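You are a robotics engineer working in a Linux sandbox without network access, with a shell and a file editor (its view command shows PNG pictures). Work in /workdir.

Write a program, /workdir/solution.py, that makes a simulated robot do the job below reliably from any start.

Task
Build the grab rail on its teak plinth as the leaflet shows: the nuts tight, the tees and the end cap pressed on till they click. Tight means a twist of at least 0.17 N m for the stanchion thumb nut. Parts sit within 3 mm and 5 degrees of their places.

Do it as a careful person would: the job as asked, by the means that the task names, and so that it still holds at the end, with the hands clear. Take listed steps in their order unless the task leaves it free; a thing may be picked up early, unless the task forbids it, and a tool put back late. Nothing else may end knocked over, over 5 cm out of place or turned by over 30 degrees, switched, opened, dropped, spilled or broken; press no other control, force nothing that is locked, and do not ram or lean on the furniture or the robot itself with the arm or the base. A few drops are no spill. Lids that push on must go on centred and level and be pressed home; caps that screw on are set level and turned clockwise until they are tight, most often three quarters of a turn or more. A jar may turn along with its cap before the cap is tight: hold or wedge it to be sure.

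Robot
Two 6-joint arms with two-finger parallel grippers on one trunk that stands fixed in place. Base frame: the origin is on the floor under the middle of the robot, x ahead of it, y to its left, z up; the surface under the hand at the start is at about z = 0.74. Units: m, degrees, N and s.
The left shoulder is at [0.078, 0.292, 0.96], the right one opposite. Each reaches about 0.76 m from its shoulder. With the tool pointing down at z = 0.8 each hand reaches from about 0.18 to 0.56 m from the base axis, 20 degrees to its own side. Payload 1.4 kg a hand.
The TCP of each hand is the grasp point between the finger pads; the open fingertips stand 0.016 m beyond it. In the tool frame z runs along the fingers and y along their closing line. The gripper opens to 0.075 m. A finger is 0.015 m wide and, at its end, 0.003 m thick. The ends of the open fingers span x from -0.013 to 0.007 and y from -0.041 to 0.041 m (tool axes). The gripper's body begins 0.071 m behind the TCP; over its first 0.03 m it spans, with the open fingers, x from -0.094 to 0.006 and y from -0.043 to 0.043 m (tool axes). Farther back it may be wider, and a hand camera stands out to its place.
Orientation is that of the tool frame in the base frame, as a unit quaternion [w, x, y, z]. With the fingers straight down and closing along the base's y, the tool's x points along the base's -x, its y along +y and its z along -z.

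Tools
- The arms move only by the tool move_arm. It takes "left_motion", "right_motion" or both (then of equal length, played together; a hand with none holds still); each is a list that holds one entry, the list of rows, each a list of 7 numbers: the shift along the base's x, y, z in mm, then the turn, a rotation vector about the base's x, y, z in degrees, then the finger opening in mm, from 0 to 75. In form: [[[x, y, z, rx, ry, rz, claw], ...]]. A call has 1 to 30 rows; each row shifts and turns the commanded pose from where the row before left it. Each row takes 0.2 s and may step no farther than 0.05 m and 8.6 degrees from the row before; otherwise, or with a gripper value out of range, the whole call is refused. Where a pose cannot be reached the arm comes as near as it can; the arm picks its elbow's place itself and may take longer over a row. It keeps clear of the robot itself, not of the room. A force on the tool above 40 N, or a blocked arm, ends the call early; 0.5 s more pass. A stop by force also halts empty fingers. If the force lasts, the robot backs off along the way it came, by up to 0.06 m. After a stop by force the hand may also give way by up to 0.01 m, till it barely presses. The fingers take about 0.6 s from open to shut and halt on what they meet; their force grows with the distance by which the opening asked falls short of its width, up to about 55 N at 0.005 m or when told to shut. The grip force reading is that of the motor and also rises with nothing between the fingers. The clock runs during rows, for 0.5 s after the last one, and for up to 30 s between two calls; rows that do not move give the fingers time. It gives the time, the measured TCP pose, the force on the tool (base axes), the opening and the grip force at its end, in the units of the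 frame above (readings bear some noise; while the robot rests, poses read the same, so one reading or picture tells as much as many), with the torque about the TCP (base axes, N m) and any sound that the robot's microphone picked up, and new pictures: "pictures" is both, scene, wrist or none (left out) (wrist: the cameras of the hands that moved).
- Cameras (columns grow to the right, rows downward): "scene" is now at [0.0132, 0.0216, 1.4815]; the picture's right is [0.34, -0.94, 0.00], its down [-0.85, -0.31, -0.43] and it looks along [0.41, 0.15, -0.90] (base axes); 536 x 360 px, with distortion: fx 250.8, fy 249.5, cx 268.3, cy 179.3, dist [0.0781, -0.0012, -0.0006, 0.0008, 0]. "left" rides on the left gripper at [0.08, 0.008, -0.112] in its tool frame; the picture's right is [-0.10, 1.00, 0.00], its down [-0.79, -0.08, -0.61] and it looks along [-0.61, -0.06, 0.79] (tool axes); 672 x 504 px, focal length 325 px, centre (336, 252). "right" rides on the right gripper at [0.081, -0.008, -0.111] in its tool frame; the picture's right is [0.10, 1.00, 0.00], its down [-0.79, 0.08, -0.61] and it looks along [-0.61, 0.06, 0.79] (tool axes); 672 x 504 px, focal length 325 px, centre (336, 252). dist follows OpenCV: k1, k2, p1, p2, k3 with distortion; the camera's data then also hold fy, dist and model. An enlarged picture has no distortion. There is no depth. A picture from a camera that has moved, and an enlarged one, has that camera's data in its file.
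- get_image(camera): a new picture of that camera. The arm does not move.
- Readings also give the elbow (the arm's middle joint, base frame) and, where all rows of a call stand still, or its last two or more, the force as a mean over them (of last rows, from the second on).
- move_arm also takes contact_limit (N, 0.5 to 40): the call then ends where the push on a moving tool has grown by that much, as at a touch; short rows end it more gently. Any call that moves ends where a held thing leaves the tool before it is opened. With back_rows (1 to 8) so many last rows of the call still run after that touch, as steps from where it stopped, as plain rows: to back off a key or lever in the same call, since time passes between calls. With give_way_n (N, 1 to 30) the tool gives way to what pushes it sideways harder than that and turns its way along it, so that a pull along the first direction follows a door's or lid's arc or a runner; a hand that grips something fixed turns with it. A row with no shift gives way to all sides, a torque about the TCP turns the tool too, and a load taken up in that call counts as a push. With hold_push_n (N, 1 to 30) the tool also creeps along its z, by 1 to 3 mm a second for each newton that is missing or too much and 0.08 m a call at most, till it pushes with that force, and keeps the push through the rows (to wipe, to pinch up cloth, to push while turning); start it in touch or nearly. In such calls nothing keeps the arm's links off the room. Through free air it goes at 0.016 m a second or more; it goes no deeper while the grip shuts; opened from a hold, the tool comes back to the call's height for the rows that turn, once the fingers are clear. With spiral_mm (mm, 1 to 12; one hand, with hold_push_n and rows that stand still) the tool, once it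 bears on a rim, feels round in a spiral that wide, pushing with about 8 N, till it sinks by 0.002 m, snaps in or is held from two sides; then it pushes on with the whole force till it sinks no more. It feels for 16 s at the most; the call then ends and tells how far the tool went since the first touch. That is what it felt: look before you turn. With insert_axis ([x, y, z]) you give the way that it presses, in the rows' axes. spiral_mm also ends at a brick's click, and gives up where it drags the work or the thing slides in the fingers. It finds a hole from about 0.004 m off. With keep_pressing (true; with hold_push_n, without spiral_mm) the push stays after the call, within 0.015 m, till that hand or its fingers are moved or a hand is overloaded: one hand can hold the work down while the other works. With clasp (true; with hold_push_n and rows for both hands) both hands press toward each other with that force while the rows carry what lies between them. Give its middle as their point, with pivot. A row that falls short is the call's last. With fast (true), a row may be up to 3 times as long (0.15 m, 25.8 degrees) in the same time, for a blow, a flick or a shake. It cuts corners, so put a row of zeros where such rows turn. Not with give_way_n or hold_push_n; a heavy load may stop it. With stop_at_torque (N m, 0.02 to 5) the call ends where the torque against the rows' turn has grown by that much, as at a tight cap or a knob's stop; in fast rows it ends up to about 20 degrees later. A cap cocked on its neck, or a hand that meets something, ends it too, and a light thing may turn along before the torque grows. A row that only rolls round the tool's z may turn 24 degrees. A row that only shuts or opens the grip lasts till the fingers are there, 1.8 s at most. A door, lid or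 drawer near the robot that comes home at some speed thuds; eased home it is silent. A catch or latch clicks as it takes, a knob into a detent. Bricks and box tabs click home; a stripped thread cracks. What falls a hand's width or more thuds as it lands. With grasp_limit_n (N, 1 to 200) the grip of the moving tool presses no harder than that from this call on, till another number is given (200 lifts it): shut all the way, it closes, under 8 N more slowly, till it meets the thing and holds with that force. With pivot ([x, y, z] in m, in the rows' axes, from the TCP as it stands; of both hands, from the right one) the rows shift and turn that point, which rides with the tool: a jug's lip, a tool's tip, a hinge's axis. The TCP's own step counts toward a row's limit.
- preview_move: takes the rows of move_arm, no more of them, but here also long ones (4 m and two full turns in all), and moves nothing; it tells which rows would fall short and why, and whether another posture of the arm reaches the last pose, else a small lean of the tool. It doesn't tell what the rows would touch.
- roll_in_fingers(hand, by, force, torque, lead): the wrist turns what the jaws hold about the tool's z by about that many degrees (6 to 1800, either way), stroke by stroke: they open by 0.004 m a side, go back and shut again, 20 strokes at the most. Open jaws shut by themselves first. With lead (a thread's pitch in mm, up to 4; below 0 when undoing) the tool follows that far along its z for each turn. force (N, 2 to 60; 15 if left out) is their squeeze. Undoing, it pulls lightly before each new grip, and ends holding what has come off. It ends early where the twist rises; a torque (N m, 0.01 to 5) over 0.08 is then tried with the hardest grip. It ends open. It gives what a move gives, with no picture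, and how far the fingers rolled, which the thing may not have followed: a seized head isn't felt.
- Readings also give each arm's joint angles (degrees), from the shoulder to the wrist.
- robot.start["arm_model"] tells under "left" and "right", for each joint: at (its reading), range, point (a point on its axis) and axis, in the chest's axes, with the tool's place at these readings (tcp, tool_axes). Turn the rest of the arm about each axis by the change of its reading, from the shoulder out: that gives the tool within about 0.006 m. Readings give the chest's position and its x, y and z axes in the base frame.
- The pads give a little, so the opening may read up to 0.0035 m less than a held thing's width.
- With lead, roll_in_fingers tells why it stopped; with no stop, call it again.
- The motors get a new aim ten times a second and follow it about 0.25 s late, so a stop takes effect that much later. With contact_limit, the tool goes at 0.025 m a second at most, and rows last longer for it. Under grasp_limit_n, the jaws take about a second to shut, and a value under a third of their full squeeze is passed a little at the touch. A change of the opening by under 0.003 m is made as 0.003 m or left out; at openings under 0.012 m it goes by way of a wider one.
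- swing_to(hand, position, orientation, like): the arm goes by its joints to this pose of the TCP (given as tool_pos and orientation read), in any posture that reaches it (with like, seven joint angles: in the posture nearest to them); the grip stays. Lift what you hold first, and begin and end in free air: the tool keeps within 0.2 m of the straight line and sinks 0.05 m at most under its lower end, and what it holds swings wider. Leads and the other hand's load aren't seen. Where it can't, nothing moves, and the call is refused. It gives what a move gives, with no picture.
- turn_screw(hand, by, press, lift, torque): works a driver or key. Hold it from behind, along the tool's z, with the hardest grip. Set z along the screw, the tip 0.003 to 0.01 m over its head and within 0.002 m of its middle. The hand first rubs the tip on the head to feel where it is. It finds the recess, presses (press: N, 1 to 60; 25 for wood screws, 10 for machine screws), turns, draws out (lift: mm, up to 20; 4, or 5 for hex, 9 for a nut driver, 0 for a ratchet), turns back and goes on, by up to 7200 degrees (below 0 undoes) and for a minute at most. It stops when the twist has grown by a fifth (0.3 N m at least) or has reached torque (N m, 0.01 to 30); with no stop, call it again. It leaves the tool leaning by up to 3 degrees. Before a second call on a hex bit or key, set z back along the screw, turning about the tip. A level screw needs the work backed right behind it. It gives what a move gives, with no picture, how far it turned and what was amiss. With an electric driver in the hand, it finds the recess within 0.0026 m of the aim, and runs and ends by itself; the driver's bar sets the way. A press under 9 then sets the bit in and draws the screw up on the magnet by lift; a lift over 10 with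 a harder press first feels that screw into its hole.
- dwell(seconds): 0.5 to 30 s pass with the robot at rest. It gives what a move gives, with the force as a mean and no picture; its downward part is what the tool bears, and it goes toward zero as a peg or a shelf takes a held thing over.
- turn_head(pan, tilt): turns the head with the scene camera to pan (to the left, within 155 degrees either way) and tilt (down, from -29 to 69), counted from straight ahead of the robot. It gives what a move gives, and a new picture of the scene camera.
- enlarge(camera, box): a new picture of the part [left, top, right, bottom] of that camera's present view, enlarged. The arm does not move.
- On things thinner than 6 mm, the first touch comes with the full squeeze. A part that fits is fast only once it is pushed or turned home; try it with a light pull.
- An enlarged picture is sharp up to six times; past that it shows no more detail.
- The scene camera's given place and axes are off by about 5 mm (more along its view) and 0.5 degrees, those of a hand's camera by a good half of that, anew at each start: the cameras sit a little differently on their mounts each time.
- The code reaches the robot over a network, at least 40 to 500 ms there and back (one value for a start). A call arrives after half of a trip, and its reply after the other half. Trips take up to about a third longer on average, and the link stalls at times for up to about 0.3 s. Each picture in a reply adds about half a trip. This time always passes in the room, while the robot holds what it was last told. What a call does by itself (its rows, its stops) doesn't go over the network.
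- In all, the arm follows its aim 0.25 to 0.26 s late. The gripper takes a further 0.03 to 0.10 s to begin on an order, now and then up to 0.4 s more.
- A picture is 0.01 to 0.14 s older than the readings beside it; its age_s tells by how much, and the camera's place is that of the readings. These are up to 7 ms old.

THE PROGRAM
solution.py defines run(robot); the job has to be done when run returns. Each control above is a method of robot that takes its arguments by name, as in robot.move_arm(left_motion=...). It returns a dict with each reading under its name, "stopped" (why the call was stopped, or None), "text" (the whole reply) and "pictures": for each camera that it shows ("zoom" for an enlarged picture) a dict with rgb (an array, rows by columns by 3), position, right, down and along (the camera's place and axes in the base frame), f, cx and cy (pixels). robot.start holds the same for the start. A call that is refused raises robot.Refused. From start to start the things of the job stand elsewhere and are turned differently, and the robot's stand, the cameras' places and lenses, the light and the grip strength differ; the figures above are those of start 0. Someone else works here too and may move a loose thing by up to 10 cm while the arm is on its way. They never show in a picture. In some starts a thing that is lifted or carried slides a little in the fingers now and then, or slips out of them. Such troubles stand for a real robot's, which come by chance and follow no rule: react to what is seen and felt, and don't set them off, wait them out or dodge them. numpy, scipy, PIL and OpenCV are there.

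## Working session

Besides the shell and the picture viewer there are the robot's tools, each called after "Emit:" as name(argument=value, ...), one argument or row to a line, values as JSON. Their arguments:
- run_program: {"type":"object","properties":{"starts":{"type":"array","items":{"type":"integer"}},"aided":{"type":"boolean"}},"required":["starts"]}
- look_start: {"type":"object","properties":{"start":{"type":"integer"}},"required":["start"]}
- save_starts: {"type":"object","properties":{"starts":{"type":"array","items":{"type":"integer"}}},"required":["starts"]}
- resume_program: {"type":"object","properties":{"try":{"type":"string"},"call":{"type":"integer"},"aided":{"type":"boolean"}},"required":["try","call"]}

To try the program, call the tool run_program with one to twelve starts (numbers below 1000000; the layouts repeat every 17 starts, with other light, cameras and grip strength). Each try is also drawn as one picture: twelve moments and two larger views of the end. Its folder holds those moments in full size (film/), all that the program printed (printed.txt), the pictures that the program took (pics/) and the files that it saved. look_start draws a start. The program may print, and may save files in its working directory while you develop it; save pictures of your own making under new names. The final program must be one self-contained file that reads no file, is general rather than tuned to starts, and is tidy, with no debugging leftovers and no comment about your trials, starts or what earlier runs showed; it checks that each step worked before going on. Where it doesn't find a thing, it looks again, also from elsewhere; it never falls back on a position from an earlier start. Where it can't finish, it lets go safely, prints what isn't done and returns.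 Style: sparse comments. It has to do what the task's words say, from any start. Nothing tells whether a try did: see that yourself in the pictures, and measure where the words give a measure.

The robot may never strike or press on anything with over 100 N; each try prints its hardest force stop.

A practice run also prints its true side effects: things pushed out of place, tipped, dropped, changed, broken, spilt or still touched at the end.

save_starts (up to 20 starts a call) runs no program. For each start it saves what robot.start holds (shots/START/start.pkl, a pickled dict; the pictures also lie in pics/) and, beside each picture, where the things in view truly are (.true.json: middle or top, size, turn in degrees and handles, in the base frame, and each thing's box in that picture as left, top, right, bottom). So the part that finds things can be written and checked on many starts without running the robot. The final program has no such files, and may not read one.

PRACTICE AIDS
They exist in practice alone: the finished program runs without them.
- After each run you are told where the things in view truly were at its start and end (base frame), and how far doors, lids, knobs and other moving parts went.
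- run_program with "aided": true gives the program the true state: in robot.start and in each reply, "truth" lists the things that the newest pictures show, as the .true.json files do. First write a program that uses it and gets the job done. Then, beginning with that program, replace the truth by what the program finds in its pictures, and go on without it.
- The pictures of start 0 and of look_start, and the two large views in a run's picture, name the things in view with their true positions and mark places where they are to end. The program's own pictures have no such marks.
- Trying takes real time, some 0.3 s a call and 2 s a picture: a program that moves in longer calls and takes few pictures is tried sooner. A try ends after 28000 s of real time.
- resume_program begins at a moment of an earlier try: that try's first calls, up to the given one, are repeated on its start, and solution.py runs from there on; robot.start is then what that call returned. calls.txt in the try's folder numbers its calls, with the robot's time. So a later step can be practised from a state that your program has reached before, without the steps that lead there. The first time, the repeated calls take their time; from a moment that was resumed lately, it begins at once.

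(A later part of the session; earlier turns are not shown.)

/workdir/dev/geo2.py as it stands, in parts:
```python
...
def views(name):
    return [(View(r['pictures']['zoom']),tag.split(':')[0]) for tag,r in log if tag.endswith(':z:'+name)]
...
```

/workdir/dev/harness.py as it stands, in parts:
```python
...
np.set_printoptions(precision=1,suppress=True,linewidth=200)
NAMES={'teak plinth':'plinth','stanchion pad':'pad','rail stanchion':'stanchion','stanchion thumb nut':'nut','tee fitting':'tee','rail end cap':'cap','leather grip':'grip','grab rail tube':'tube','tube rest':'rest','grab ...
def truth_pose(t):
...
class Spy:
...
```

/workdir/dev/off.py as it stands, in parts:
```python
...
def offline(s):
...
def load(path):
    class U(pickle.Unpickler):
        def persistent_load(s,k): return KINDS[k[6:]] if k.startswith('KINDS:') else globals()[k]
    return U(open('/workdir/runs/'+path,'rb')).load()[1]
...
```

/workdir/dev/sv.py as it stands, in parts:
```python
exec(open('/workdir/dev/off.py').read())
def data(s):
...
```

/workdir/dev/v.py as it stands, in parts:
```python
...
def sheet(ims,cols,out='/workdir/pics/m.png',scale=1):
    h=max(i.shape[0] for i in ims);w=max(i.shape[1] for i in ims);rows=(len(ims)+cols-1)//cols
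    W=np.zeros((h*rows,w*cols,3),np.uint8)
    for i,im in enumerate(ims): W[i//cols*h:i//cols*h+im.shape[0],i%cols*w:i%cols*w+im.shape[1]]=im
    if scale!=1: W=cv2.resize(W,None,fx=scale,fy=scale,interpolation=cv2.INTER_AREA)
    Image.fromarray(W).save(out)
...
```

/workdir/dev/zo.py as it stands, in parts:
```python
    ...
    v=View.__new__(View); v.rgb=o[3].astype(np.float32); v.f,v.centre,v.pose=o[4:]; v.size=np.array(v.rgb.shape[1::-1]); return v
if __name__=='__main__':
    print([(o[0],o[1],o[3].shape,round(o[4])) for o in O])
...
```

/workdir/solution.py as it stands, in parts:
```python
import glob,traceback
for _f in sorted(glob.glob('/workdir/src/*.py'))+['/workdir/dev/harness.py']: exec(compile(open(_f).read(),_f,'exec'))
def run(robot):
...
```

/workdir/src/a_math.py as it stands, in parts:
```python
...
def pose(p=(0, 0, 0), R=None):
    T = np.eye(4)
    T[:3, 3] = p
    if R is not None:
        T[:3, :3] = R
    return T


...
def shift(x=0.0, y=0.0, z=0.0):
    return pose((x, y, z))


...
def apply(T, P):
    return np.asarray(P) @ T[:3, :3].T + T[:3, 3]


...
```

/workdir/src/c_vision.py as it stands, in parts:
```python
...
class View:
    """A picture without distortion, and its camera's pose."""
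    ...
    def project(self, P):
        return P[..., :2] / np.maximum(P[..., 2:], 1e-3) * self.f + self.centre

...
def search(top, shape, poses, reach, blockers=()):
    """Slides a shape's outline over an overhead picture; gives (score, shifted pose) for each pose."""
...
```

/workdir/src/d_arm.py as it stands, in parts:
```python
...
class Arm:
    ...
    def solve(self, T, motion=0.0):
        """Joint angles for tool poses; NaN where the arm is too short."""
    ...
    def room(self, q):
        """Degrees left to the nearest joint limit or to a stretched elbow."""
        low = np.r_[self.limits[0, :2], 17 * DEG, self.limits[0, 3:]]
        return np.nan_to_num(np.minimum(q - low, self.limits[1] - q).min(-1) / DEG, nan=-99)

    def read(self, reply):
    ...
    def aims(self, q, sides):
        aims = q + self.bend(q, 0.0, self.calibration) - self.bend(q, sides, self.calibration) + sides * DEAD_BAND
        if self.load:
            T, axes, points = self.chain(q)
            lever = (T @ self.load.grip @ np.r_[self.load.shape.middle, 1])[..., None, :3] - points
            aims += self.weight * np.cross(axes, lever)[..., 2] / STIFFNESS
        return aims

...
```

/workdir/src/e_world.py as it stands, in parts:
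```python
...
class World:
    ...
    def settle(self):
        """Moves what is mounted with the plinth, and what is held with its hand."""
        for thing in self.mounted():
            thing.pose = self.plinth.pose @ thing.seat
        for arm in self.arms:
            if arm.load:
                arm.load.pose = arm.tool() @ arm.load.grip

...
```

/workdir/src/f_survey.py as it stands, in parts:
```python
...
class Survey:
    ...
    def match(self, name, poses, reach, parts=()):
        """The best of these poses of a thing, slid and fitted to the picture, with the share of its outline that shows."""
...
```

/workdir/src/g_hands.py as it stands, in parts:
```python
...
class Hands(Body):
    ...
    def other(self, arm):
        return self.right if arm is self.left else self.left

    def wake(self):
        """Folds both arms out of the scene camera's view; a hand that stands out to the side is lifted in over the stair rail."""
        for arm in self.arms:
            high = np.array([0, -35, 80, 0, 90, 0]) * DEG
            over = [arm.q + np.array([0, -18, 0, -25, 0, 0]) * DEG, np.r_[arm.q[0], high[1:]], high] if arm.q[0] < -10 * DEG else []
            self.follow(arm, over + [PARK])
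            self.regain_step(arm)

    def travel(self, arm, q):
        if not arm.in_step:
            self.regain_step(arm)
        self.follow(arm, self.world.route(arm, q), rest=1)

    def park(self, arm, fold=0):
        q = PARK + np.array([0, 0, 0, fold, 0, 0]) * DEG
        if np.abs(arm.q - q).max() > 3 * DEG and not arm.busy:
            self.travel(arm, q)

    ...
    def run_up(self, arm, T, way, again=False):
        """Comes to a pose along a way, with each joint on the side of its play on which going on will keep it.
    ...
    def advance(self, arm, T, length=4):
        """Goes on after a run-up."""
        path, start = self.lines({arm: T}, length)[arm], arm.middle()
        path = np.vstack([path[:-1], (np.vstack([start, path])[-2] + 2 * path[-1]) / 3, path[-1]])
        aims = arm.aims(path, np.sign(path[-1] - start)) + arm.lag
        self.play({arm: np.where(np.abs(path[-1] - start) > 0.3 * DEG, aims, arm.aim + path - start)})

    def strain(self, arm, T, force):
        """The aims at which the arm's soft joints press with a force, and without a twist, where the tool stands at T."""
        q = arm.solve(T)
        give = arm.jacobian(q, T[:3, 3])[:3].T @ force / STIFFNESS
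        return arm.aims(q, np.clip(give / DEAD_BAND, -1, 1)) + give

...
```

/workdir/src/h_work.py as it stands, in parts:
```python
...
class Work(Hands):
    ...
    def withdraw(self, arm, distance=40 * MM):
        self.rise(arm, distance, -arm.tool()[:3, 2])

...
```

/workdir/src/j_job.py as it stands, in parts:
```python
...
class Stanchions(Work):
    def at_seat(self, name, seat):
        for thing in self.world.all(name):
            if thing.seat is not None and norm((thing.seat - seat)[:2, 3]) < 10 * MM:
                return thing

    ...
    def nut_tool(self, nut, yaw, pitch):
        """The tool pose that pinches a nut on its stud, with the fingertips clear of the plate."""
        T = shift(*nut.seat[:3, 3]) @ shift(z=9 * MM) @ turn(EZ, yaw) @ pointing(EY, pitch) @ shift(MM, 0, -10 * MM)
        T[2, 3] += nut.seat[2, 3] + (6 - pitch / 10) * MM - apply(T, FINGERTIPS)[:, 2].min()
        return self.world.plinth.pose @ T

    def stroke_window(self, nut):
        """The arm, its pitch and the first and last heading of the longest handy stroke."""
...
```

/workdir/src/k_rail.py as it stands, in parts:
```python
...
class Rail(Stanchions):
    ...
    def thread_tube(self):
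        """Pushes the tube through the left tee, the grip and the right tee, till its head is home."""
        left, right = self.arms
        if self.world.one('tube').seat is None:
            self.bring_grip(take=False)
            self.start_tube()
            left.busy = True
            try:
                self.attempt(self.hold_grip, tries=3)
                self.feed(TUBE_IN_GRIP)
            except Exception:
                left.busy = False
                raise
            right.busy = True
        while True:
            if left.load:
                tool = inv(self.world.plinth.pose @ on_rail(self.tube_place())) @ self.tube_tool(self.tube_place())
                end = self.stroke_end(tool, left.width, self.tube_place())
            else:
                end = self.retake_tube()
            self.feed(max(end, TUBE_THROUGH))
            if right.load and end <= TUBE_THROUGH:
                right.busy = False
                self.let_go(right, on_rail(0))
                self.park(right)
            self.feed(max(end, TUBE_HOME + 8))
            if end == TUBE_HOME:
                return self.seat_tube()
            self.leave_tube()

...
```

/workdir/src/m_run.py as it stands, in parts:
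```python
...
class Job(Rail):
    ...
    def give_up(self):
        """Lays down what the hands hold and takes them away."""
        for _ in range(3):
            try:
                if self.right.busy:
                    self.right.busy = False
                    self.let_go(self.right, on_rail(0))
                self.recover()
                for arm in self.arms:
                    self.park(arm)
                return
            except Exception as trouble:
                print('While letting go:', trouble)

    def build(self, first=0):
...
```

View /workdir/pics/m.png

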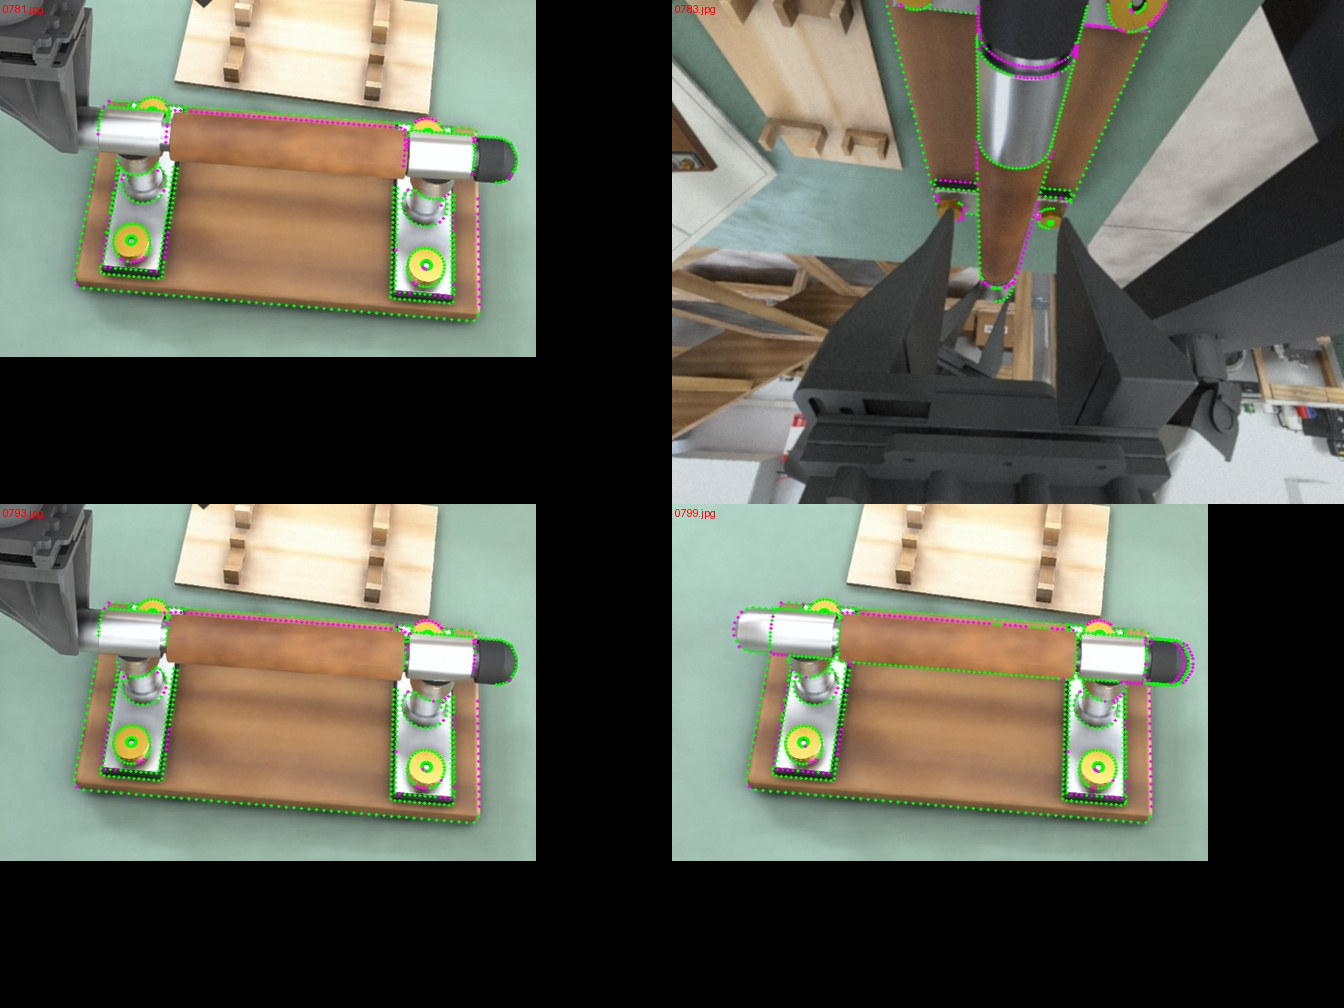

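```bash
cd /workdir
cat > dev/build.py <<'EOF'
# builds the final program: python3 dev/build.py [out]
import glob,re,sys,ast
src=''.join(open(f).read() for f in sorted(glob.glob('/workdir/src/*.py')))
lines=[l for l in src.split('\n') if not re.match(r'\s*(if [^:]+: )?(note|lag_log|checkpoint|note_trouble)\(',l)]
src='\n'.join(lines)
src=re.sub(r'except Exception as trouble:\n(\s+if done ==)',r'except Exception:\n\1',src)
ast.parse(src)
assert not re.search(r'\b(note|nut_truth|truth|checkpoint|SPY)\b',src)
open(sys.argv[1] if sys.argv[1:] else '/workdir/solution.py','w').write(src)
print(len(lines),'lines, longest',max(map(len,lines)))
EOF
cat > dev/full.py <<'EOF'
import glob,traceback
for _f in sorted(glob.glob('/workdir/src/*.py'))+['/workdir/dev/harness.py']: exec(compile(open(_f).read(),_f,'exec'))
def run(robot):
    global SPY
    SPY=robot=Spy(robot); h=Job(robot)
    h.wake(); h.build()
    note('END',[(t['name'],t['centre'],t['yaw']) for t in robot.truth if t['name'] in NAMES])
EOF
python3 dev/build.py /tmp/sol.py
cat > dev/mock.py <<'EOF'
# offline planning test of the whole job: python3 dev/mock.py [-v] [-r seed] layouts...
exec(open('/workdir/dev/off.py').read())
import traceback
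VERB='-v' in sys.argv
DEAD_BAND=DEAD_BAND*0; KINDS['tube'].weight=0
LOG=[]
def note(*a):
    if a[0] in('retake','window'): LOG.append(a[0]+' '+' '.join(str(np.round(x,1)) if isinstance(x,np.ndarray) else str(x) for x in a[1:]))
def note_trouble(h,step,e):
    tb=traceback.extract_tb(e.__traceback__)
    print('   TROUBLE',step.__name__,type(e).__name__,e,'@','>'.join(f.name for f in tb[1:]),tb[-1].lineno,flush=True)
def checkpoint(h,k): pass
def nut_truth(n): pass
class Eyes(Sight):
    def plinth(s,arm,view,reach=0,learn=True): s.world.settle(); s.calibrator.views[arm]=s.calibrator.views.get(arm,0)+1; return True
    def loose(s,*a): return True
    def seated(s,view,thing,*a): return thing.seat
    def held(s,*a): s.world.settle(); return True
    def watched(s,*a): s.world.settle(); return True
    def in_tees(s,*a): return True
    def grip_offset(s,v): s.n=getattr(s,'n',0)+1; return -2.5 if s.n==1 else 0
class Mock(Job):
    rows_n=0; low=(99,)
    def play(s,aims,**o):
        for arm,rows in aims.items():
            if arm.room(rows[:,:6]).min()<-1: print('   LIMIT',arm.name,traceback.extract_stack()[-3].name,traceback.extract_stack()[-2].name)
            arm.q=rows[-1,:6].copy(); arm.aim=arm.q.copy(); arm.in_step=True
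            if rows.shape[1]>6: arm.claw=rows[-1,6]
            if arm.claw>0: arm.width=arm.claw
        s.rows_n+=max(map(len,aims.values()))+3
    def regain_step(s,arm): arm.in_step=True
    def look(s,arm): return None
    def set_claw(s,arm,opening,squeeze=200):
        arm.claw=opening; f=sys._getframe(1).f_locals
        arm.width=opening or (f['grasp'].width if 'grasp' in f else f['best'].width if 'best' in f else 6)
    def survey(s):
        for a in s.arms: s.park(a)
    def inspect(s): s.park(s.right)
    def press(s,*a):
        for arm,T in a[0].items(): assert not np.isnan(s.strain(arm,T,a[1][arm])).any()
        return True
    def pick(s,arm,thing,grasp):
        T=thing.pose@grasp.tool
        LOG.append('pick %s %s lean %.0f q %s'%(thing.name,arm.name,math.degrees(math.acos(-T[2,2])),np.round(arm.solve(T)/DEG)))
        super().pick(arm,thing,grasp)
    def put_down(s,arm,place):
        LOG.append('RELAY %s %s'%(arm.load.name,np.round(place[:3,3]/MM))); super().put_down(arm,place)
    def screw(s,stud):
        nut=s.at_seat('nut',shift(*stud)); arm,pitch,first,last=s.stroke_window(nut); note('window',arm.name,pitch,first-last)
        s.park(s.other(arm)); arm.claw=36
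        s.travel(arm,arm.solve(shift(z=25*MM)@s.nut_tool(nut,first,pitch))); s.run_up(arm,shift(z=14*MM)@s.nut_tool(nut,first,pitch),-EZ)
        nut.seat=shift(*stud[:2],PLATE_TOP*MM); s.advance(arm,s.nut_tool(nut,last,pitch)); s.withdraw(arm); s.rows_n+=600*90/(first-last)
    def shove(s,y): return super().shove(max(y,TUBE_HOME))
    def drag(s,goals):
        w=s.world; super().drag(goals)
        push=apply(goals[0],PLINTH.points)[:,0].max()-apply(w.one('rest').pose,REST.points)[:,0].min()
        for n in('rest','tube','grip'): w.one(n).pose[0,3]+=max(0,push)
    def attempt(s,step,*what,tries=6): return super().attempt(step,*what,tries=1)
    def give_up(s): s.failed=True
def mock(k,seed=0):
    h=offline(k); h.__class__=Mock; h.sight.__class__=Eyes; w=h.world; R=np.random.default_rng(seed*100+k)
    if not any(t['name']=='grab rail leaflet' for j in(k,k+17) for t in lay_things(j)): w.one('leaflet').pose=pose((w.corner[0]+.47,w.plinth.pose[1,3]-.03,TABLE))
    for a in h.arms:
        a.calibration[:]=0
        if seed: a.calibration[:6]=R.normal(size=6)*1.6*DEG
    return h
if __name__=='__main__':
    args=[a for a in sys.argv[1:] if a!='-v']; seed=first=0
    while args and args[0][0]=='-':
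        if args[0]=='-r': seed=int(args[1])
        if args[0]=='-f': first=int(args[1])
        args=args[2:]
    for k in map(int,args or range(17)):
        h=mock(k,seed); LOG.clear(); t=time.process_time(); w=h.world
        print('LAYOUT',k,np.round(w.plinth.pose[:2,3]/MM),'corner',np.round(w.corner/MM),{n:len(w.all(n)) for n,l in LOOKS.items() if len(w.all(n))!=l[0]} or '',flush=True)
        h.build(first)
        print('   cpu %.0f s, %.0f s of rows;'%(time.process_time()-t,h.rows_n*.2),'; '.join(l for l in LOG if VERB or l.startswith('RELAY')).replace('; ','\n      ' if VERB else '; '),flush=True)
EOF
time python3 dev/mock.py -v 1
```

```text
2255 lines, longest 163
LAYOUT 1 [355.  25.] corner [220. 395.] {'pad': 3, 'grip': 2}
   TROUBLE fasten Failed no way to take the nut to its place @ fasten>set_nut>bring>fetch>plan 95
Stopped at nut 2: no way to take the nut to its place. Not done: nut 2, nut 3, nut 4, the left tee, the right tee, the grip and the tube, the end cap, centring the grip
   cpu 5 s, 234 s of rows; pick pad left lean 0 q [ 13.  33. 117.  30.  90.  12.]
      pick pad right lean 0 q [ 16.  30. 122.  27.  90.  29.]
      pick stanchion left lean 5 q [  2.  22. 125.  28.  89.  -8.]
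      pick stanchion right lean 5 q [  5.  21. 126.  28.  89. -15.]
      pick nut left lean 5 q [-7. 44. 95. 36. 90.  3.]
      window left 0 138
real	0m4.506s
user	0m5.544s
sys	0m0.092s
```

```bash
cd /workdir && cat dev/sv.py dev/t_survey.py; cat runs/029_start19/solution.py; ls runs/*/survey.pkl; ls runs/*/ck_cal.pkl
```

```text
exec(open('/workdir/dev/off.py').read())
def data(s):
    d=pickle.load(open(glob.glob(f'/workdir/runs/*_start{s}/survey.pkl')[0],'rb')); T={}
    for t in d['truth']+lay_things(s%17)+lay_things(s%17+17):
        if not any(k[0]==t['name'] and norm(np.subtract(k[1],t['centre']))<.01 for k in T): T[t['name'],tuple(t['centre'])]=t
    d['truth']=list(T.values()); return d
SET=(19,20,21,22,24,27,28,32,33)
exec(open('/workdir/dev/sv.py').read())
LOGS=[]
def note(*a): LOGS.append(a[1:])
ims=[]
for s in [int(x) for x in sys.argv[1:]] or SET:
    d=data(s); h=Hands(Dummy(d['start'])); LOGS.clear()
    for a,q in zip(h.arms,d['q']): a.q=q
    t0=time.time(); S=Survey(View(d['scene']),[View(t) for t in d['tiles']],h.world); o=f'{s} {time.time()-t0:.0f}s corner {(S.corner*1e3).round()} '
    n=0
    for t in d['truth']:
        if t['name'] in NAMES:
            c=[x for x in S.things if x.name==NAMES[t['name']]]; n+=1
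            if not c: o+=' NO '+t['name']; continue
            x=min(c,key=lambda x:norm(x.middle-t['centre'])); e=(x.middle-t['centre'])/MM; T=truth_pose(t)
            per=resting(x.kind,x.pose)[1]; ang=wrap(heading(x.pose[:3,1])-heading(T[:3,1]),per) if per else 0
            if norm(e[:2])>4 or abs(e[2])>3 or abs(ang)>4: o+=f' {x.name} {e.round()} {ang:.0f}'
    print(o,'n',len(S.things),n,'clutter',len(S.clutter)); print('    ',' '.join(f'{n[:3]}:'+','.join('%.2f'%v for v in l[:2]) for n,l in LOGS))
    im=S.top.rgb.clip(0,255).astype(np.uint8).copy()
    for sh,T,col in [(x.shape,x.pose,(255,0,255)) for x in S.things]+[(c,FLAT,(255,255,0)) for c in S.clutter]:
        cv2.drawContours(im,cv2.findContours(S.cover(sh,T,0).astype(np.uint8),0,1)[0],-1,col,2)
    ims.append(np.rot90(im))
sheet(ims,3,scale=.45)
import glob
for _f in sorted(glob.glob('/workdir/src/*.py'))+['/workdir/dev/harness.py']: exec(compile(open(_f).read(),_f,'exec'))
def run(robot):
    global SPY
    SPY=robot=Spy(robot); h=Job(robot); h.wake()
    r=robot.turn_head(pan=0,tilt=58); out=dict(truth=r['truth']+robot.start['truth'],scene=r['pictures']['scene'],start=robot.start,q=[a.q for a in h.arms])
    out['whole']=robot.enlarge(camera='scene',box=[0,0,536,360])['pictures']['zoom']
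    out['tiles']=[robot.enlarge(camera='scene',box=[u,v,u+141,v+100])['pictures']['zoom'] for v in (98,190) for u in (66,198,330)]
    pickle.dump(out,open('survey.pkl','wb'))
runs/029_start19/survey.pkl
runs/029_start20/survey.pkl
runs/029_start21/survey.pkl
runs/029_start22/survey.pkl
runs/029_start24/survey.pkl
runs/029_start27/survey.pkl
runs/029_start28/survey.pkl
runs/029_start32/survey.pkl
runs/029_start33/survey.pkl
runs/028_start1/ck_cal.pkl
runs/028_start11/ck_cal.pkl
runs/030_start1/ck_cal.pkl
runs/030_start11/ck_cal.pkl
runs/035_start1/ck_cal.pkl
runs/035_start11/ck_cal.pkl
```

```bash
cd /workdir && cat > solution.py <<'EOF'
import glob
for _f in sorted(glob.glob('/workdir/src/*.py'))+['/workdir/dev/harness.py']: exec(compile(open(_f).read(),_f,'exec'))
def run(robot):
    global SPY
    SPY=robot=Spy(robot); h=Job(robot); h.wake()
    r=robot.turn_head(pan=0,tilt=58); out=dict(truth=r['truth']+robot.start['truth'],scene=r['pictures']['scene'],start=robot.start,q=[a.q for a in h.arms])
    whole=View(out['scene']); out['tiles']=[]
    for points in TILES:
        uv = np.clip(whole.project(apply(inv(whole.pose), points)), 0, whole.size)
        out['tiles'].append(robot.enlarge(camera='scene', box=[*map(int, uv.min(0)), *map(math.ceil, uv.max(0))])['pictures']['zoom'])
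    pickle.dump(out,open('survey.pkl','wb'))
EOF
```

```text
(no output)
```

Emit:
run_program(
  starts=[17,18,23,25,26,29,30,31],
  aided=true,
)

```text
start 17: the program ran to its end; ended at 12 s after 11 calls; force stops 0; side effects: none; picture: runs/048_start17/film.png
truly, at the start (base frame, m): teak plinth middle [0.344, 0.137, 0.763], turned -93.0 degrees; stanchion pad middle [0.316, 0.318, 0.744], turned -91.0 degrees; rail stanchion middle [0.326, 0.389, 0.773], turned -98.0 degrees; stanchion pad middle [0.305, -0.068, 0.744], turned -83.0 degrees; rail stanchion middle [0.32, -0.181, 0.773], turned -92.0 degrees; leather grip middle [0.535, 0.136, 0.769], turned 174.0 degrees; grab rail tube middle [0.478, 0.151, 0.764], turned 174.0 degrees; tee fitting middle [0.457, 0.417, 0.755], turned 96.0 degrees; tee fitting middle [0.52, -0.04, 0.755], turned 25.0 degrees; stanchion thumb nut middle [0.51, 0.339, 0.747], turned 134.0 degrees; stanchion thumb nut middle [0.369, 0.476, 0.747], turned -152.0 degrees; stanchion thumb nut middle [0.447, -0.077, 0.747], turned 27.0 degrees; stanchion thumb nut middle [0.423, -0.134, 0.747], turned 0.0 degrees; rail end cap middle [0.501, -0.187, 0.753], turned 152.0 degrees; tube rest middle [0.506, 0.139, 0.755], turned -96.0 degrees; teal vinyl pleat middle [0.29, -0.318, 0.756], turned 0.0 degrees
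truly, at the end (base frame, m): teak plinth middle [0.344, 0.137, 0.763], turned -93.0 degrees; stanchion pad middle [0.316, 0.318, 0.744], turned -91.0 degrees; rail stanchion middle [0.326, 0.389, 0.773], turned -98.0 degrees; stanchion pad middle [0.305, -0.068, 0.744], turned -83.0 degrees; rail stanchion middle [0.32, -0.181, 0.773], turned -92.0 degrees; leather grip middle [0.535, 0.136, 0.769], turned 174.0 degrees; grab rail tube middle [0.478, 0.151, 0.764], turned 174.0 degrees; tee fitting middle [0.457, 0.417, 0.755], turned 96.0 degrees; tee fitting middle [0.52, -0.04, 0.755], turned 25.0 degrees; stanchion thumb nut middle [0.51, 0.339, 0.747], turned 134.0 degrees; stanchion thumb nut middle [0.369, 0.476, 0.747], turned -152.0 degrees; stanchion thumb nut middle [0.447, -0.077, 0.747], turned 27.0 degrees; stanchion thumb nut middle [0.423, -0.134, 0.747], turned 0.0 degrees; rail end cap middle [0.501, -0.187, 0.753], turned 152.0 degrees; blue vinyl bolster middle [0.375, -0.318, 0.759], turned 0.0 degrees; teal vinyl pleat middle [0.29, -0.318, 0.756], turned 0.0 degrees

start 18: the program ran to its end; ended at 13 s after 11 calls; force stops 0; side effects: none; picture: runs/048_start18/film.png
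truly, at the start (base frame, m): teak plinth middle [0.355, 0.025, 0.763], turned -90.0 degrees; stanchion pad middle [0.346, 0.222, 0.744], turned -91.0 degrees; rail stanchion middle [0.341, 0.292, 0.773], turned -84.0 degrees; stanchion pad middle [0.324, -0.204, 0.744], turned -103.0 degrees; rail stanchion middle [0.338, -0.283, 0.773], turned -93.0 degrees; leather grip middle [0.532, 0.014, 0.769], turned 176.0 degrees; grab rail tube middle [0.475, 0.027, 0.764], turned 176.0 degrees; tee fitting middle [0.57, 0.338, 0.755], turned 41.0 degrees; tee fitting middle [0.445, -0.163, 0.755], turned -105.0 degrees; stanchion thumb nut middle [0.445, 0.344, 0.747], turned -58.0 degrees; stanchion thumb nut middle [0.653, 0.214, 0.747], turned -174.0 degrees; stanchion thumb nut middle [0.565, -0.311, 0.747], turned 158.0 degrees; stanchion thumb nut middle [0.548, -0.124, 0.747], turned -65.0 degrees; rail end cap middle [0.441, -0.264, 0.753], turned 65.0 degrees; tube rest middle [0.504, 0.016, 0.755], turned -94.0 degrees; teal vinyl pleat middle [0.29, -0.418, 0.756], turned 0.0 degrees
truly, at the end (base frame, m): teak plinth middle [0.355, 0.025, 0.763], turned -90.0 degrees; stanchion pad middle [0.346, 0.222, 0.744], turned -91.0 degrees; rail stanchion middle [0.341, 0.292, 0.773], turned -84.0 degrees; stanchion pad middle [0.324, -0.204, 0.744], turned -103.0 degrees; rail stanchion middle [0.338, -0.283, 0.773], turned -93.0 degrees; leather grip middle [0.532, 0.014, 0.769], turned 176.0 degrees; grab rail tube middle [0.475, 0.027, 0.764], turned 176.0 degrees; tee fitting middle [0.57, 0.338, 0.755], turned 41.0 degrees; tee fitting middle [0.445, -0.163, 0.755], turned -105.0 degrees; stanchion thumb nut middle [0.445, 0.344, 0.747], turned -58.0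 degrees; stanchion thumb nut middle [0.653, 0.214, 0.747], turned -174.0 degrees; stanchion thumb nut middle [0.565, -0.311, 0.747], turned 158.0 degrees; stanchion thumb nut middle [0.548, -0.124, 0.747], turned -65.0 degrees; rail end cap middle [0.441, -0.264, 0.753], turned 65.0 degrees; blue vinyl bolster middle [0.375, -0.418, 0.759], turned 0.0 degrees; teal vinyl pleat middle [0.29, -0.418, 0.756], turned 0.0 degrees

start 23: the program ran to its end; ended at 12 s after 11 calls; force stops 0; side effects: none; picture: runs/048_start23/film.png
truly, at the start (base frame, m): teak plinth middle [0.287, 0.066, 0.763], turned -84.0 degrees; stanchion pad middle [0.28, 0.275, 0.744], turned -90.0 degrees; rail stanchion middle [0.297, 0.379, 0.773], turned -148.0 degrees; stanchion pad middle [0.305, -0.129, 0.744], turned -92.0 degrees; rail stanchion middle [0.266, -0.196, 0.773], turned -84.0 degrees; leather grip middle [0.481, 0.115, 0.769], turned 176.0 degrees; grab rail tube middle [0.423, 0.127, 0.764], turned 176.0 degrees; tee fitting middle [0.401, 0.329, 0.755], turned 171.0 degrees; tee fitting middle [0.474, -0.068, 0.755], turned 102.0 degrees; stanchion thumb nut middle [0.479, 0.296, 0.747], turned -76.0 degrees; stanchion thumb nut middle [0.478, 0.359, 0.747], turned -72.0 degrees; stanchion thumb nut middle [0.545, -0.257, 0.747], turned 93.0 degrees; stanchion thumb nut middle [0.46, -0.16, 0.747], turned 19.0 degrees; rail end cap middle [0.496, -0.233, 0.753], turned 10.0 degrees; tube rest middle [0.452, 0.117, 0.755], turned -94.0 degrees; grab rail leaflet middle [0.656, 0.075, 0.873], turned -92.0 degrees
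truly, at the end (base frame, m): teak plinth middle [0.287, 0.066, 0.763], turned -84.0 degrees; stanchion pad middle [0.28, 0.275, 0.744], turned -90.0 degrees; rail stanchion middle [0.297, 0.379, 0.773], turned -148.0 degrees; stanchion pad middle [0.305, -0.129, 0.744], turned -92.0 degrees; rail stanchion middle [0.266, -0.196, 0.773], turned -84.0 degrees; leather grip middle [0.481, 0.115, 0.769], turned 176.0 degrees; grab rail tube middle [0.423, 0.127, 0.764], turned 176.0 degrees; tee fitting middle [0.401, 0.329, 0.755], turned 171.0 degrees; tee fitting middle [0.474, -0.068, 0.755], turned 102.0 degrees; stanchion thumb nut middle [0.479, 0.296, 0.747], turned -76.0 degrees; stanchion thumb nut middle [0.478, 0.359, 0.747], turned -72.0 degrees; stanchion thumb nut middle [0.545, -0.257, 0.747], turned 93.0 degrees; stanchion thumb nut middle [0.46, -0.16, 0.747], turned 19.0 degrees; rail end cap middle [0.496, -0.233, 0.753], turned 10.0 degrees; blue vinyl bolster middle [0.325, -0.368, 0.759], turned 0.0 degrees; teal vinyl pleat middle [0.24, -0.368, 0.756], turned 0.0 degrees

start 25: the program ran to its end; ended at 13 s after 11 calls; force stops 0; side effects: none; picture: runs/048_start25/film.png
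truly, at the start (base frame, m): teak plinth middle [0.319, 0.079, 0.763], turned -90.0 degrees; stanchion pad middle [0.328, 0.295, 0.744], turned -71.0 degrees; rail stanchion middle [0.446, 0.351, 0.773], turned -7.0 degrees; stanchion pad middle [0.274, -0.116, 0.744], turned -94.0 degrees; rail stanchion middle [0.277, -0.188, 0.773], turned -96.0 degrees; leather grip middle [0.491, 0.075, 0.769], turned -180.0 degrees; grab rail tube middle [0.433, 0.083, 0.764], turned -180.0 degrees; tee fitting middle [0.365, 0.404, 0.755], turned 2.0 degrees; tee fitting middle [0.382, -0.117, 0.755], turned -25.0 degrees; stanchion thumb nut middle [0.509, 0.221, 0.747], turned 136.0 degrees; stanchion thumb nut middle [0.531, 0.299, 0.747], turned -172.0 degrees; stanchion thumb nut middle [0.468, -0.172, 0.747], turned -165.0 degrees; stanchion thumb nut middle [0.456, -0.225, 0.747], turned -169.0 degrees; rail end cap middle [0.404, -0.222, 0.753], turned -78.0 degrees; tube rest middle [0.462, 0.075, 0.755], turned -90.0 degrees; grab rail leaflet middle [0.657, 0.017, 0.873], turned -94.0 degrees
truly, at the end (base frame, m): teak plinth middle [0.319, 0.079, 0.763], turned -90.0 degrees; stanchion pad middle [0.328, 0.295, 0.744], turned -71.0 degrees; rail stanchion middle [0.446, 0.351, 0.773], turned -7.0 degrees; stanchion pad middle [0.274, -0.116, 0.744], turned -94.0 degrees; rail stanchion middle [0.277, -0.188, 0.773], turned -96.0 degrees; leather grip middle [0.491, 0.075, 0.769], turned -180.0 degrees; grab rail tube middle [0.433, 0.083, 0.764], turned -180.0 degrees; tee fitting middle [0.365, 0.404, 0.755], turned 2.0 degrees; tee fitting middle [0.382, -0.117, 0.755], turned -25.0 degrees; stanchion thumb nut middle [0.509, 0.221, 0.747], turned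 136.0 degrees; stanchion thumb nut middle [0.531, 0.299, 0.747], turned -172.0 degrees; stanchion thumb nut middle [0.468, -0.172, 0.747], turned -165.0 degrees; stanchion thumb nut middle [0.456, -0.225, 0.747], turned -169.0 degrees; rail end cap middle [0.404, -0.222, 0.753], turned -78.0 degrees; blue vinyl bolster middle [0.325, -0.368, 0.759], turned 0.0 degrees; white vinyl pleat middle [0.41, -0.368, 0.756], turned 0.0 degrees

start 26: the program ran to its end; ended at 19 s after 12 calls; force stops 0; side effects: none; picture: runs/048_start26/film.png
truly, at the start (base frame, m): teak plinth middle [0.258, 0.073, 0.763], turned -91.0 degrees; stanchion pad middle [0.235, 0.267, 0.744], turned -79.0 degrees; rail stanchion middle [0.206, 0.356, 0.773], turned -106.0 degrees; stanchion pad middle [0.282, -0.112, 0.744], turned -84.0 degrees; rail stanchion middle [0.216, -0.185, 0.773], turned -99.0 degrees; leather grip middle [0.441, 0.075, 0.769], turned -180.0 degrees; grab rail tube middle [0.383, 0.083, 0.764], turned -180.0 degrees; tee fitting middle [0.356, 0.292, 0.755], turned 107.0 degrees; tee fitting middle [0.329, -0.199, 0.755], turned 80.0 degrees; stanchion thumb nut middle [0.439, 0.263, 0.747], turned 10.0 degrees; stanchion thumb nut middle [0.538, 0.361, 0.747], turned 97.0 degrees; stanchion thumb nut middle [0.434, -0.187, 0.747], turned 34.0 degrees; stanchion thumb nut middle [0.552, -0.173, 0.747], turned -100.0 degrees; rail end cap middle [0.445, -0.08, 0.753], turned -33.0 degrees; blue vinyl bolster middle [0.275, -0.368, 0.759], turned 0.0 degrees; white vinyl pleat middle [0.36, -0.368, 0.756], turned 0.0 degrees
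truly, at the end (base frame, m): teak plinth middle [0.258, 0.073, 0.763], turned -91.0 degrees; stanchion pad middle [0.235, 0.267, 0.744], turned -79.0 degrees; rail stanchion middle [0.206, 0.356, 0.773], turned -106.0 degrees; stanchion pad middle [0.282, -0.112, 0.744], turned -84.0 degrees; rail stanchion middle [0.216, -0.185, 0.773], turned -99.0 degrees; leather grip middle [0.441, 0.075, 0.769], turned -180.0 degrees; grab rail tube middle [0.383, 0.083, 0.764], turned -180.0 degrees; tee fitting middle [0.356, 0.292, 0.755], turned 107.0 degrees; tee fitting middle [0.329, -0.199, 0.755], turned 80.0 degrees; stanchion thumb nut middle [0.439, 0.263, 0.747], turned 10.0 degrees; stanchion thumb nut middle [0.538, 0.361, 0.747], turned 97.0 degrees; stanchion thumb nut middle [0.434, -0.187, 0.747], turned 34.0 degrees; stanchion thumb nut middle [0.552, -0.173, 0.747], turned -100.0 degrees; rail end cap middle [0.445, -0.08, 0.753], turned -33.0 degrees; blue vinyl bolster middle [0.275, -0.368, 0.759], turned 0.0 degrees; white vinyl pleat middle [0.36, -0.368, 0.756], turned 0.0 degrees

start 29: the program ran to its end; ended at 12 s after 11 calls; force stops 0; side effects: none; picture: runs/048_start29/film.png
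truly, at the start (base frame, m): teak plinth middle [0.381, 0.047, 0.763], turned -89.0 degrees; stanchion pad middle [0.392, 0.231, 0.744], turned -89.0 degrees; rail stanchion middle [0.406, 0.345, 0.773], turned 93.0 degrees; stanchion pad middle [0.371, -0.19, 0.744], turned -103.0 degrees; rail stanchion middle [0.399, -0.283, 0.773], turned -95.0 degrees; leather grip middle [0.571, 0.064, 0.769], turned 174.0 degrees; grab rail tube middle [0.514, 0.079, 0.764], turned 174.0 degrees; tee fitting middle [0.541, 0.269, 0.755], turned -113.0 degrees; tee fitting middle [0.511, -0.206, 0.755], turned -67.0 degrees; stanchion thumb nut middle [0.358, 0.284, 0.747], turned 178.0 degrees; stanchion thumb nut middle [0.657, 0.214, 0.747], turned 7.0 degrees; stanchion thumb nut middle [0.61, -0.088, 0.747], turned 107.0 degrees; stanchion thumb nut middle [0.582, -0.22, 0.747], turned 106.0 degrees; rail end cap middle [0.623, -0.168, 0.753], turned 12.0 degrees; tube rest middle [0.543, 0.067, 0.755], turned -96.0 degrees; teal vinyl pleat middle [0.34, -0.418, 0.756], turned 0.0 degrees
truly, at the end (base frame, m): teak plinth middle [0.381, 0.047, 0.763], turned -89.0 degrees; stanchion pad middle [0.392, 0.231, 0.744], turned -89.0 degrees; rail stanchion middle [0.406, 0.345, 0.773], turned 93.0 degrees; stanchion pad middle [0.371, -0.19, 0.744], turned -103.0 degrees; rail stanchion middle [0.399, -0.283, 0.773], turned -95.0 degrees; leather grip middle [0.571, 0.064, 0.769], turned 174.0 degrees; grab rail tube middle [0.514, 0.079, 0.764], turned 174.0 degrees; tee fitting middle [0.541, 0.269, 0.755], turned -113.0 degrees; tee fitting middle [0.511, -0.206, 0.755], turned -67.0 degrees; stanchion thumb nut middle [0.358, 0.284, 0.747], turned 178.0 degrees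; stanchion thumb nut middle [0.657, 0.214, 0.747], turned 7.0 degrees; stanchion thumb nut middle [0.61, -0.088, 0.747], turned 107.0 degrees; stanchion thumb nut middle [0.582, -0.22, 0.747], turned 106.0 degrees; rail end cap middle [0.623, -0.168, 0.753], turned 12.0 degrees; teal vinyl pleat middle [0.34, -0.418, 0.756], turned 0.0 degrees; blue vinyl bolster middle [0.425, -0.418, 0.759], turned 0.0 degrees

start 30: the program ran to its end; ended at 13 s after 11 calls; force stops 0; side effects: none; picture: runs/048_start30/film.png
truly, at the start (base frame, m): teak plinth middle [0.236, 0.094, 0.763], turned -90.0 degrees; stanchion pad middle [0.23, 0.275, 0.744], turned -90.0 degrees; rail stanchion middle [0.237, 0.364, 0.773], turned 55.0 degrees; stanchion pad middle [0.216, -0.14, 0.744], turned -87.0 degrees; rail stanchion middle [0.26, -0.207, 0.773], turned -96.0 degrees; leather grip middle [0.42, 0.156, 0.769], turned -171.0 degrees; grab rail tube middle [0.362, 0.155, 0.764], turned -171.0 degrees; tee fitting middle [0.401, 0.415, 0.755], turned -49.0 degrees; tee fitting middle [0.345, -0.135, 0.755], turned -128.0 degrees; stanchion thumb nut middle [0.362, 0.34, 0.747], turned -141.0 degrees; stanchion thumb nut middle [0.489, 0.292, 0.747], turned -54.0 degrees; stanchion thumb nut middle [0.477, -0.048, 0.747], turned 13.0 degrees; stanchion thumb nut middle [0.473, -0.155, 0.747], turned 20.0 degrees; rail end cap middle [0.526, -0.185, 0.753], turned -3.0 degrees; tube rest middle [0.392, 0.152, 0.755], turned -81.0 degrees; grab rail leaflet middle [0.631, 0.081, 0.873], turned -92.0 degrees
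truly, at the end (base frame, m): teak plinth middle [0.236, 0.094, 0.763], turned -90.0 degrees; stanchion pad middle [0.23, 0.275, 0.744], turned -90.0 degrees; rail stanchion middle [0.237, 0.364, 0.773], turned 55.0 degrees; stanchion pad middle [0.216, -0.14, 0.744], turned -87.0 degrees; rail stanchion middle [0.26, -0.207, 0.773], turned -96.0 degrees; leather grip middle [0.42, 0.156, 0.769], turned -171.0 degrees; grab rail tube middle [0.362, 0.155, 0.764], turned -171.0 degrees; tee fitting middle [0.401, 0.415, 0.755], turned -49.0 degrees; tee fitting middle [0.345, -0.135, 0.755], turned -128.0 degrees; stanchion thumb nut middle [0.362, 0.34, 0.747], turned -141.0 degrees; stanchion thumb nut middle [0.489, 0.292, 0.747], turned -54.0 degrees; stanchion thumb nut middle [0.477, -0.048, 0.747], turned 13.0 degrees; stanchion thumb nut middle [0.473, -0.155, 0.747], turned 20.0 degrees; rail end cap middle [0.526, -0.185, 0.753], turned -3.0 degrees; white vinyl pleat middle [0.36, -0.368, 0.756], turned 0.0 degrees; blue vinyl bolster middle [0.275, -0.368, 0.759], turned 0.0 degrees

start 31: the program ran to its end; ended at 14 s after 11 calls; force stops 0; side effects: none; picture: runs/048_start31/film.png
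truly, at the start (base frame, m): teak plinth middle [0.353, 0.14, 0.763], turned -89.0 degrees; stanchion pad middle [0.336, 0.334, 0.744], turned -96.0 degrees; rail stanchion middle [0.465, 0.403, 0.773], turned -176.0 degrees; stanchion pad middle [0.364, -0.069, 0.744], turned -86.0 degrees; rail stanchion middle [0.315, -0.18, 0.773], turned -86.0 degrees; leather grip middle [0.545, 0.136, 0.769], turned 179.0 degrees; grab rail tube middle [0.487, 0.145, 0.764], turned 179.0 degrees; tee fitting middle [0.551, 0.406, 0.755], turned 129.0 degrees; tee fitting middle [0.471, -0.196, 0.755], turned 90.0 degrees; stanchion thumb nut middle [0.565, 0.274, 0.747], turned 86.0 degrees; stanchion thumb nut middle [0.306, 0.406, 0.747], turned -57.0 degrees; stanchion thumb nut middle [0.461, -0.137, 0.747], turned -117.0 degrees; stanchion thumb nut middle [0.573, -0.041, 0.747], turned -22.0 degrees; rail end cap middle [0.511, -0.034, 0.753], turned -127.0 degrees; teal vinyl pleat middle [0.29, -0.318, 0.756], turned 0.0 degrees; blue vinyl bolster middle [0.375, -0.318, 0.759], turned 0.0 degrees
truly, at the end (base frame, m): teak plinth middle [0.353, 0.14, 0.763], turned -89.0 degrees; stanchion pad middle [0.336, 0.334, 0.744], turned -96.0 degrees; rail stanchion middle [0.465, 0.403, 0.773], turned -176.0 degrees; stanchion pad middle [0.364, -0.069, 0.744], turned -86.0 degrees; rail stanchion middle [0.315, -0.18, 0.773], turned -86.0 degrees; leather grip middle [0.545, 0.136, 0.769], turned 179.0 degrees; grab rail tube middle [0.487, 0.145, 0.764], turned 179.0 degrees; tee fitting middle [0.551, 0.406, 0.755], turned 129.0 degrees; tee fitting middle [0.471, -0.196, 0.755], turned 90.0 degrees; stanchion thumb nut middle [0.565, 0.274, 0.747], turned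 86.0 degrees; stanchion thumb nut middle [0.306, 0.406, 0.747], turned -57.0 degrees; stanchion thumb nut middle [0.461, -0.137, 0.747], turned -117.0 degrees; stanchion thumb nut middle [0.573, -0.041, 0.747], turned -22.0 degrees; rail end cap middle [0.511, -0.034, 0.753], turned -127.0 degrees; blue vinyl bolster middle [0.375, -0.318, 0.759], turned 0.0 degrees; teal vinyl pleat middle [0.29, -0.318, 0.756], turned 0.0 degrees
```

```bash
cd /workdir && sed -i 's/^SET=.*/SET=range(17,34)/' dev/sv.py && python3 - <<'EOF'
s=open('/workdir/dev/t_survey.py').read()
s=s.replace("    n=0\n","    n=0; os.makedirs('/workdir/worlds',exist_ok=True); pickle.dump(([(t.name,t.pose) for t in S.things],S.corner,[c.points for c in S.clutter]),open(f'/workdir/worlds/{s%17}.pkl','wb'))\n")
s=s.replace("LOGS=[]","LOGS=[]; import os")
s=s.replace("sheet(ims,3,scale=.45)","sheet(ims,5,scale=.3)")
open('/workdir/dev/t_survey.py','w').write(s)
EOF
python3 dev/t_survey.py | grep -v '^     '
```

```text
17 7s corner [219. 497.]  tee [ 2. -4. -0.] 1 rest [ 5. -2.  0.] -1 n 16 15 clutter 6
18 7s corner [219. 397.]  grip [-3.  3. -0.] 0 tee [-5.  1. -0.] 0 nut [-5.  1.  0.] 0 nut [-3.  4.  0.] 0 n 16 15 clutter 4
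19 6s corner [100. 495.]  plinth [-6.  5.  2.] 0 pad [-6. -3. -0.] -1 stanchion [-6. -3. -0.] 0 pad [-5.  7. -0.] -0 stanchion [-4.  8. -0.] 0 grip [-9.  1. -0.] 0 tube [-7. -0. -1.] 0 tee [-7. -3. -0.] 1 tee [-6. 12.  0.] 7 nut [-9. -1.  0.] 0 nut [-8. -2.  0.] 0 nut [-7.  6.  0.] 0 nut [-10.   9.  -0.] 0 cap [-6.  7. -0.] 0 rest [-5.  4.  0.] 0 leaflet [-8.  6. -1.] -0 n 16 16 clutter 6
20 6s corner [219. 443.]  stanchion [-1. -4. -0.] -0 tee [-3.  1. -0.] 6 n 16 15 clutter 5
21 6s corner [123. 504.]  stanchion [1. 5. 0.] 0 tee [ 2.  4. -0.] 1 nut [3. 4. 0.] 0 nut [3. 4. 0.] 0 n 16 15 clutter 6
22 6s corner [268. 504.]  stanchion [ 0.  5. -0.] 0 grip [4. 4. 0.] 1 tube [ 4.  4. -1.] 1 tee [ 2.  5. -0.] 0 tee [ 6. -1. -0.] 0 nut [3. 6. 0.] 0 nut [2. 6. 0.] 0 nut [ 9. -3.  0.] 0 nut [7. 1. 0.] 0 cap [ 6.  2. -0.] 0 n 16 14 clutter 5
23 7s corner [182. 443.]  stanchion [ 2. -4. -0.] -0 tee [ 1. -6. -0.] -2 tee [ 3. -3. -0.] 1 nut [ 3. -3.  0.] 0 nut [ 4. -5.  0.] 0 nut [ 4. -3.  0.] 0 cap [ 4. -4. -0.] 0 rest [ 3. -3.  0.] 0 leaflet [ 6. -1. -1.] -0 n 16 16 clutter 9
24 6s corner [314. 403.]  stanchion [ 2.  4. -0.] 0 pad [-2.  4. -0.] -0 stanchion [-1.  4. -0.] -0 tee [ 1.  4. -0.] 0 tee [-2.  5. -0.] 2 nut [2. 5. 0.] 0 nut [3. 5. 0.] 0 nut [-2.  5.  0.] 0 nut [-1.  4.  0.] 0 cap [-1.  4. -0.] 0 n 16 14 clutter 4
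25 7s corner [161. 450.]  pad [-2.  5. -0.] -0 stanchion [-2.  5. -0.] 0 grip [-4.  3. -0.] -0 tube [-3.  3. -1.] 179 tee [-4.  4. -0.] -1 nut [-5.  5.  0.] 0 nut [-4.  5.  0.] 0 cap [-4.  6. -0.] 0 leaflet [ 7.  6. -0.] 4 n 16 16 clutter 7
26 5s corner [123. 445.]  pad [-3. -3. -0.] 1 stanchion [-3. -3. -0.] 0 tee [-5. -4. -0.] 4 nut [-4. -1.  0.] 0 n 16 15 clutter 5
27 6s corner [267. 491.]  pad [-4. -5. -0.] 0 stanchion [-5. -6. -0.] 1 grip [-5. -1. -0.] 0 tube [-5. -5. -1.] 1 tee [-9. -6. -0.] -0 tee [-1.  0. -0.] 5 nut [-5. -7.  0.] 0 nut [-5. -5.  0.] 0 n 16 14 clutter 5
28 5s corner [128. 500.]  leaflet [ 3.  4. -1.] 1 n 16 16 clutter 6
29 6s corner [268. 404.]  pad [1. 4. 0.] 0 stanchion [ 2.  6. -0.] 1 grip [ 3.  3. -0.] -0 tube [ 3.  3. -1.] 0 tee [ 2.  4. -0.] 0 nut [1. 5. 0.] 0 nut [5. 4. 0.] 0 rest [4. 2. 1.] 1 n 16 15 clutter 4
30 5s corner [119. 438.]  plinth [ 0. -4.  2.] -0 pad [ 1. -7. -0.] -0 stanchion [ 3. -8. -0.] -1 grip [-1. -6. -0.] -0 tube [-2. -5. -1.] 1 tee [  1. -11.  -0.] -1 tee [-1. -2. -0.] 5 nut [ 2. -8.  0.] 0 nut [ 1. -9.  0.] 0 nut [-1. -6.  0.] 0 nut [-2. -5.  0.] 0 cap [-2. -5. -0.] 0 rest [ 2. -6.  0.] -1 leaflet [10. -5. -0.] 3 n 16 16 clutter 6
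31 6s corner [221. 502.]  stanchion [ 5.  2. -0.] -0 grip [ 5. -1.  0.] -0 tube [ 5.  0. -1.] 0 tee [6. 3. 0.] 1 nut [6. 2. 0.] 0 nut [ 3. -2.  0.] 0 nut [ 5. -1.  0.] 0 cap [ 4. -2. -0.] 0 rest [8. 0. 1.] -0 n 16 15 clutter 6
32 7s corner [268. 499.]  n 16 14 clutter 5
33 6s corner [221. 345.]  tee [-3. -3. -0.] -1 n 16 15 clutter 3
```

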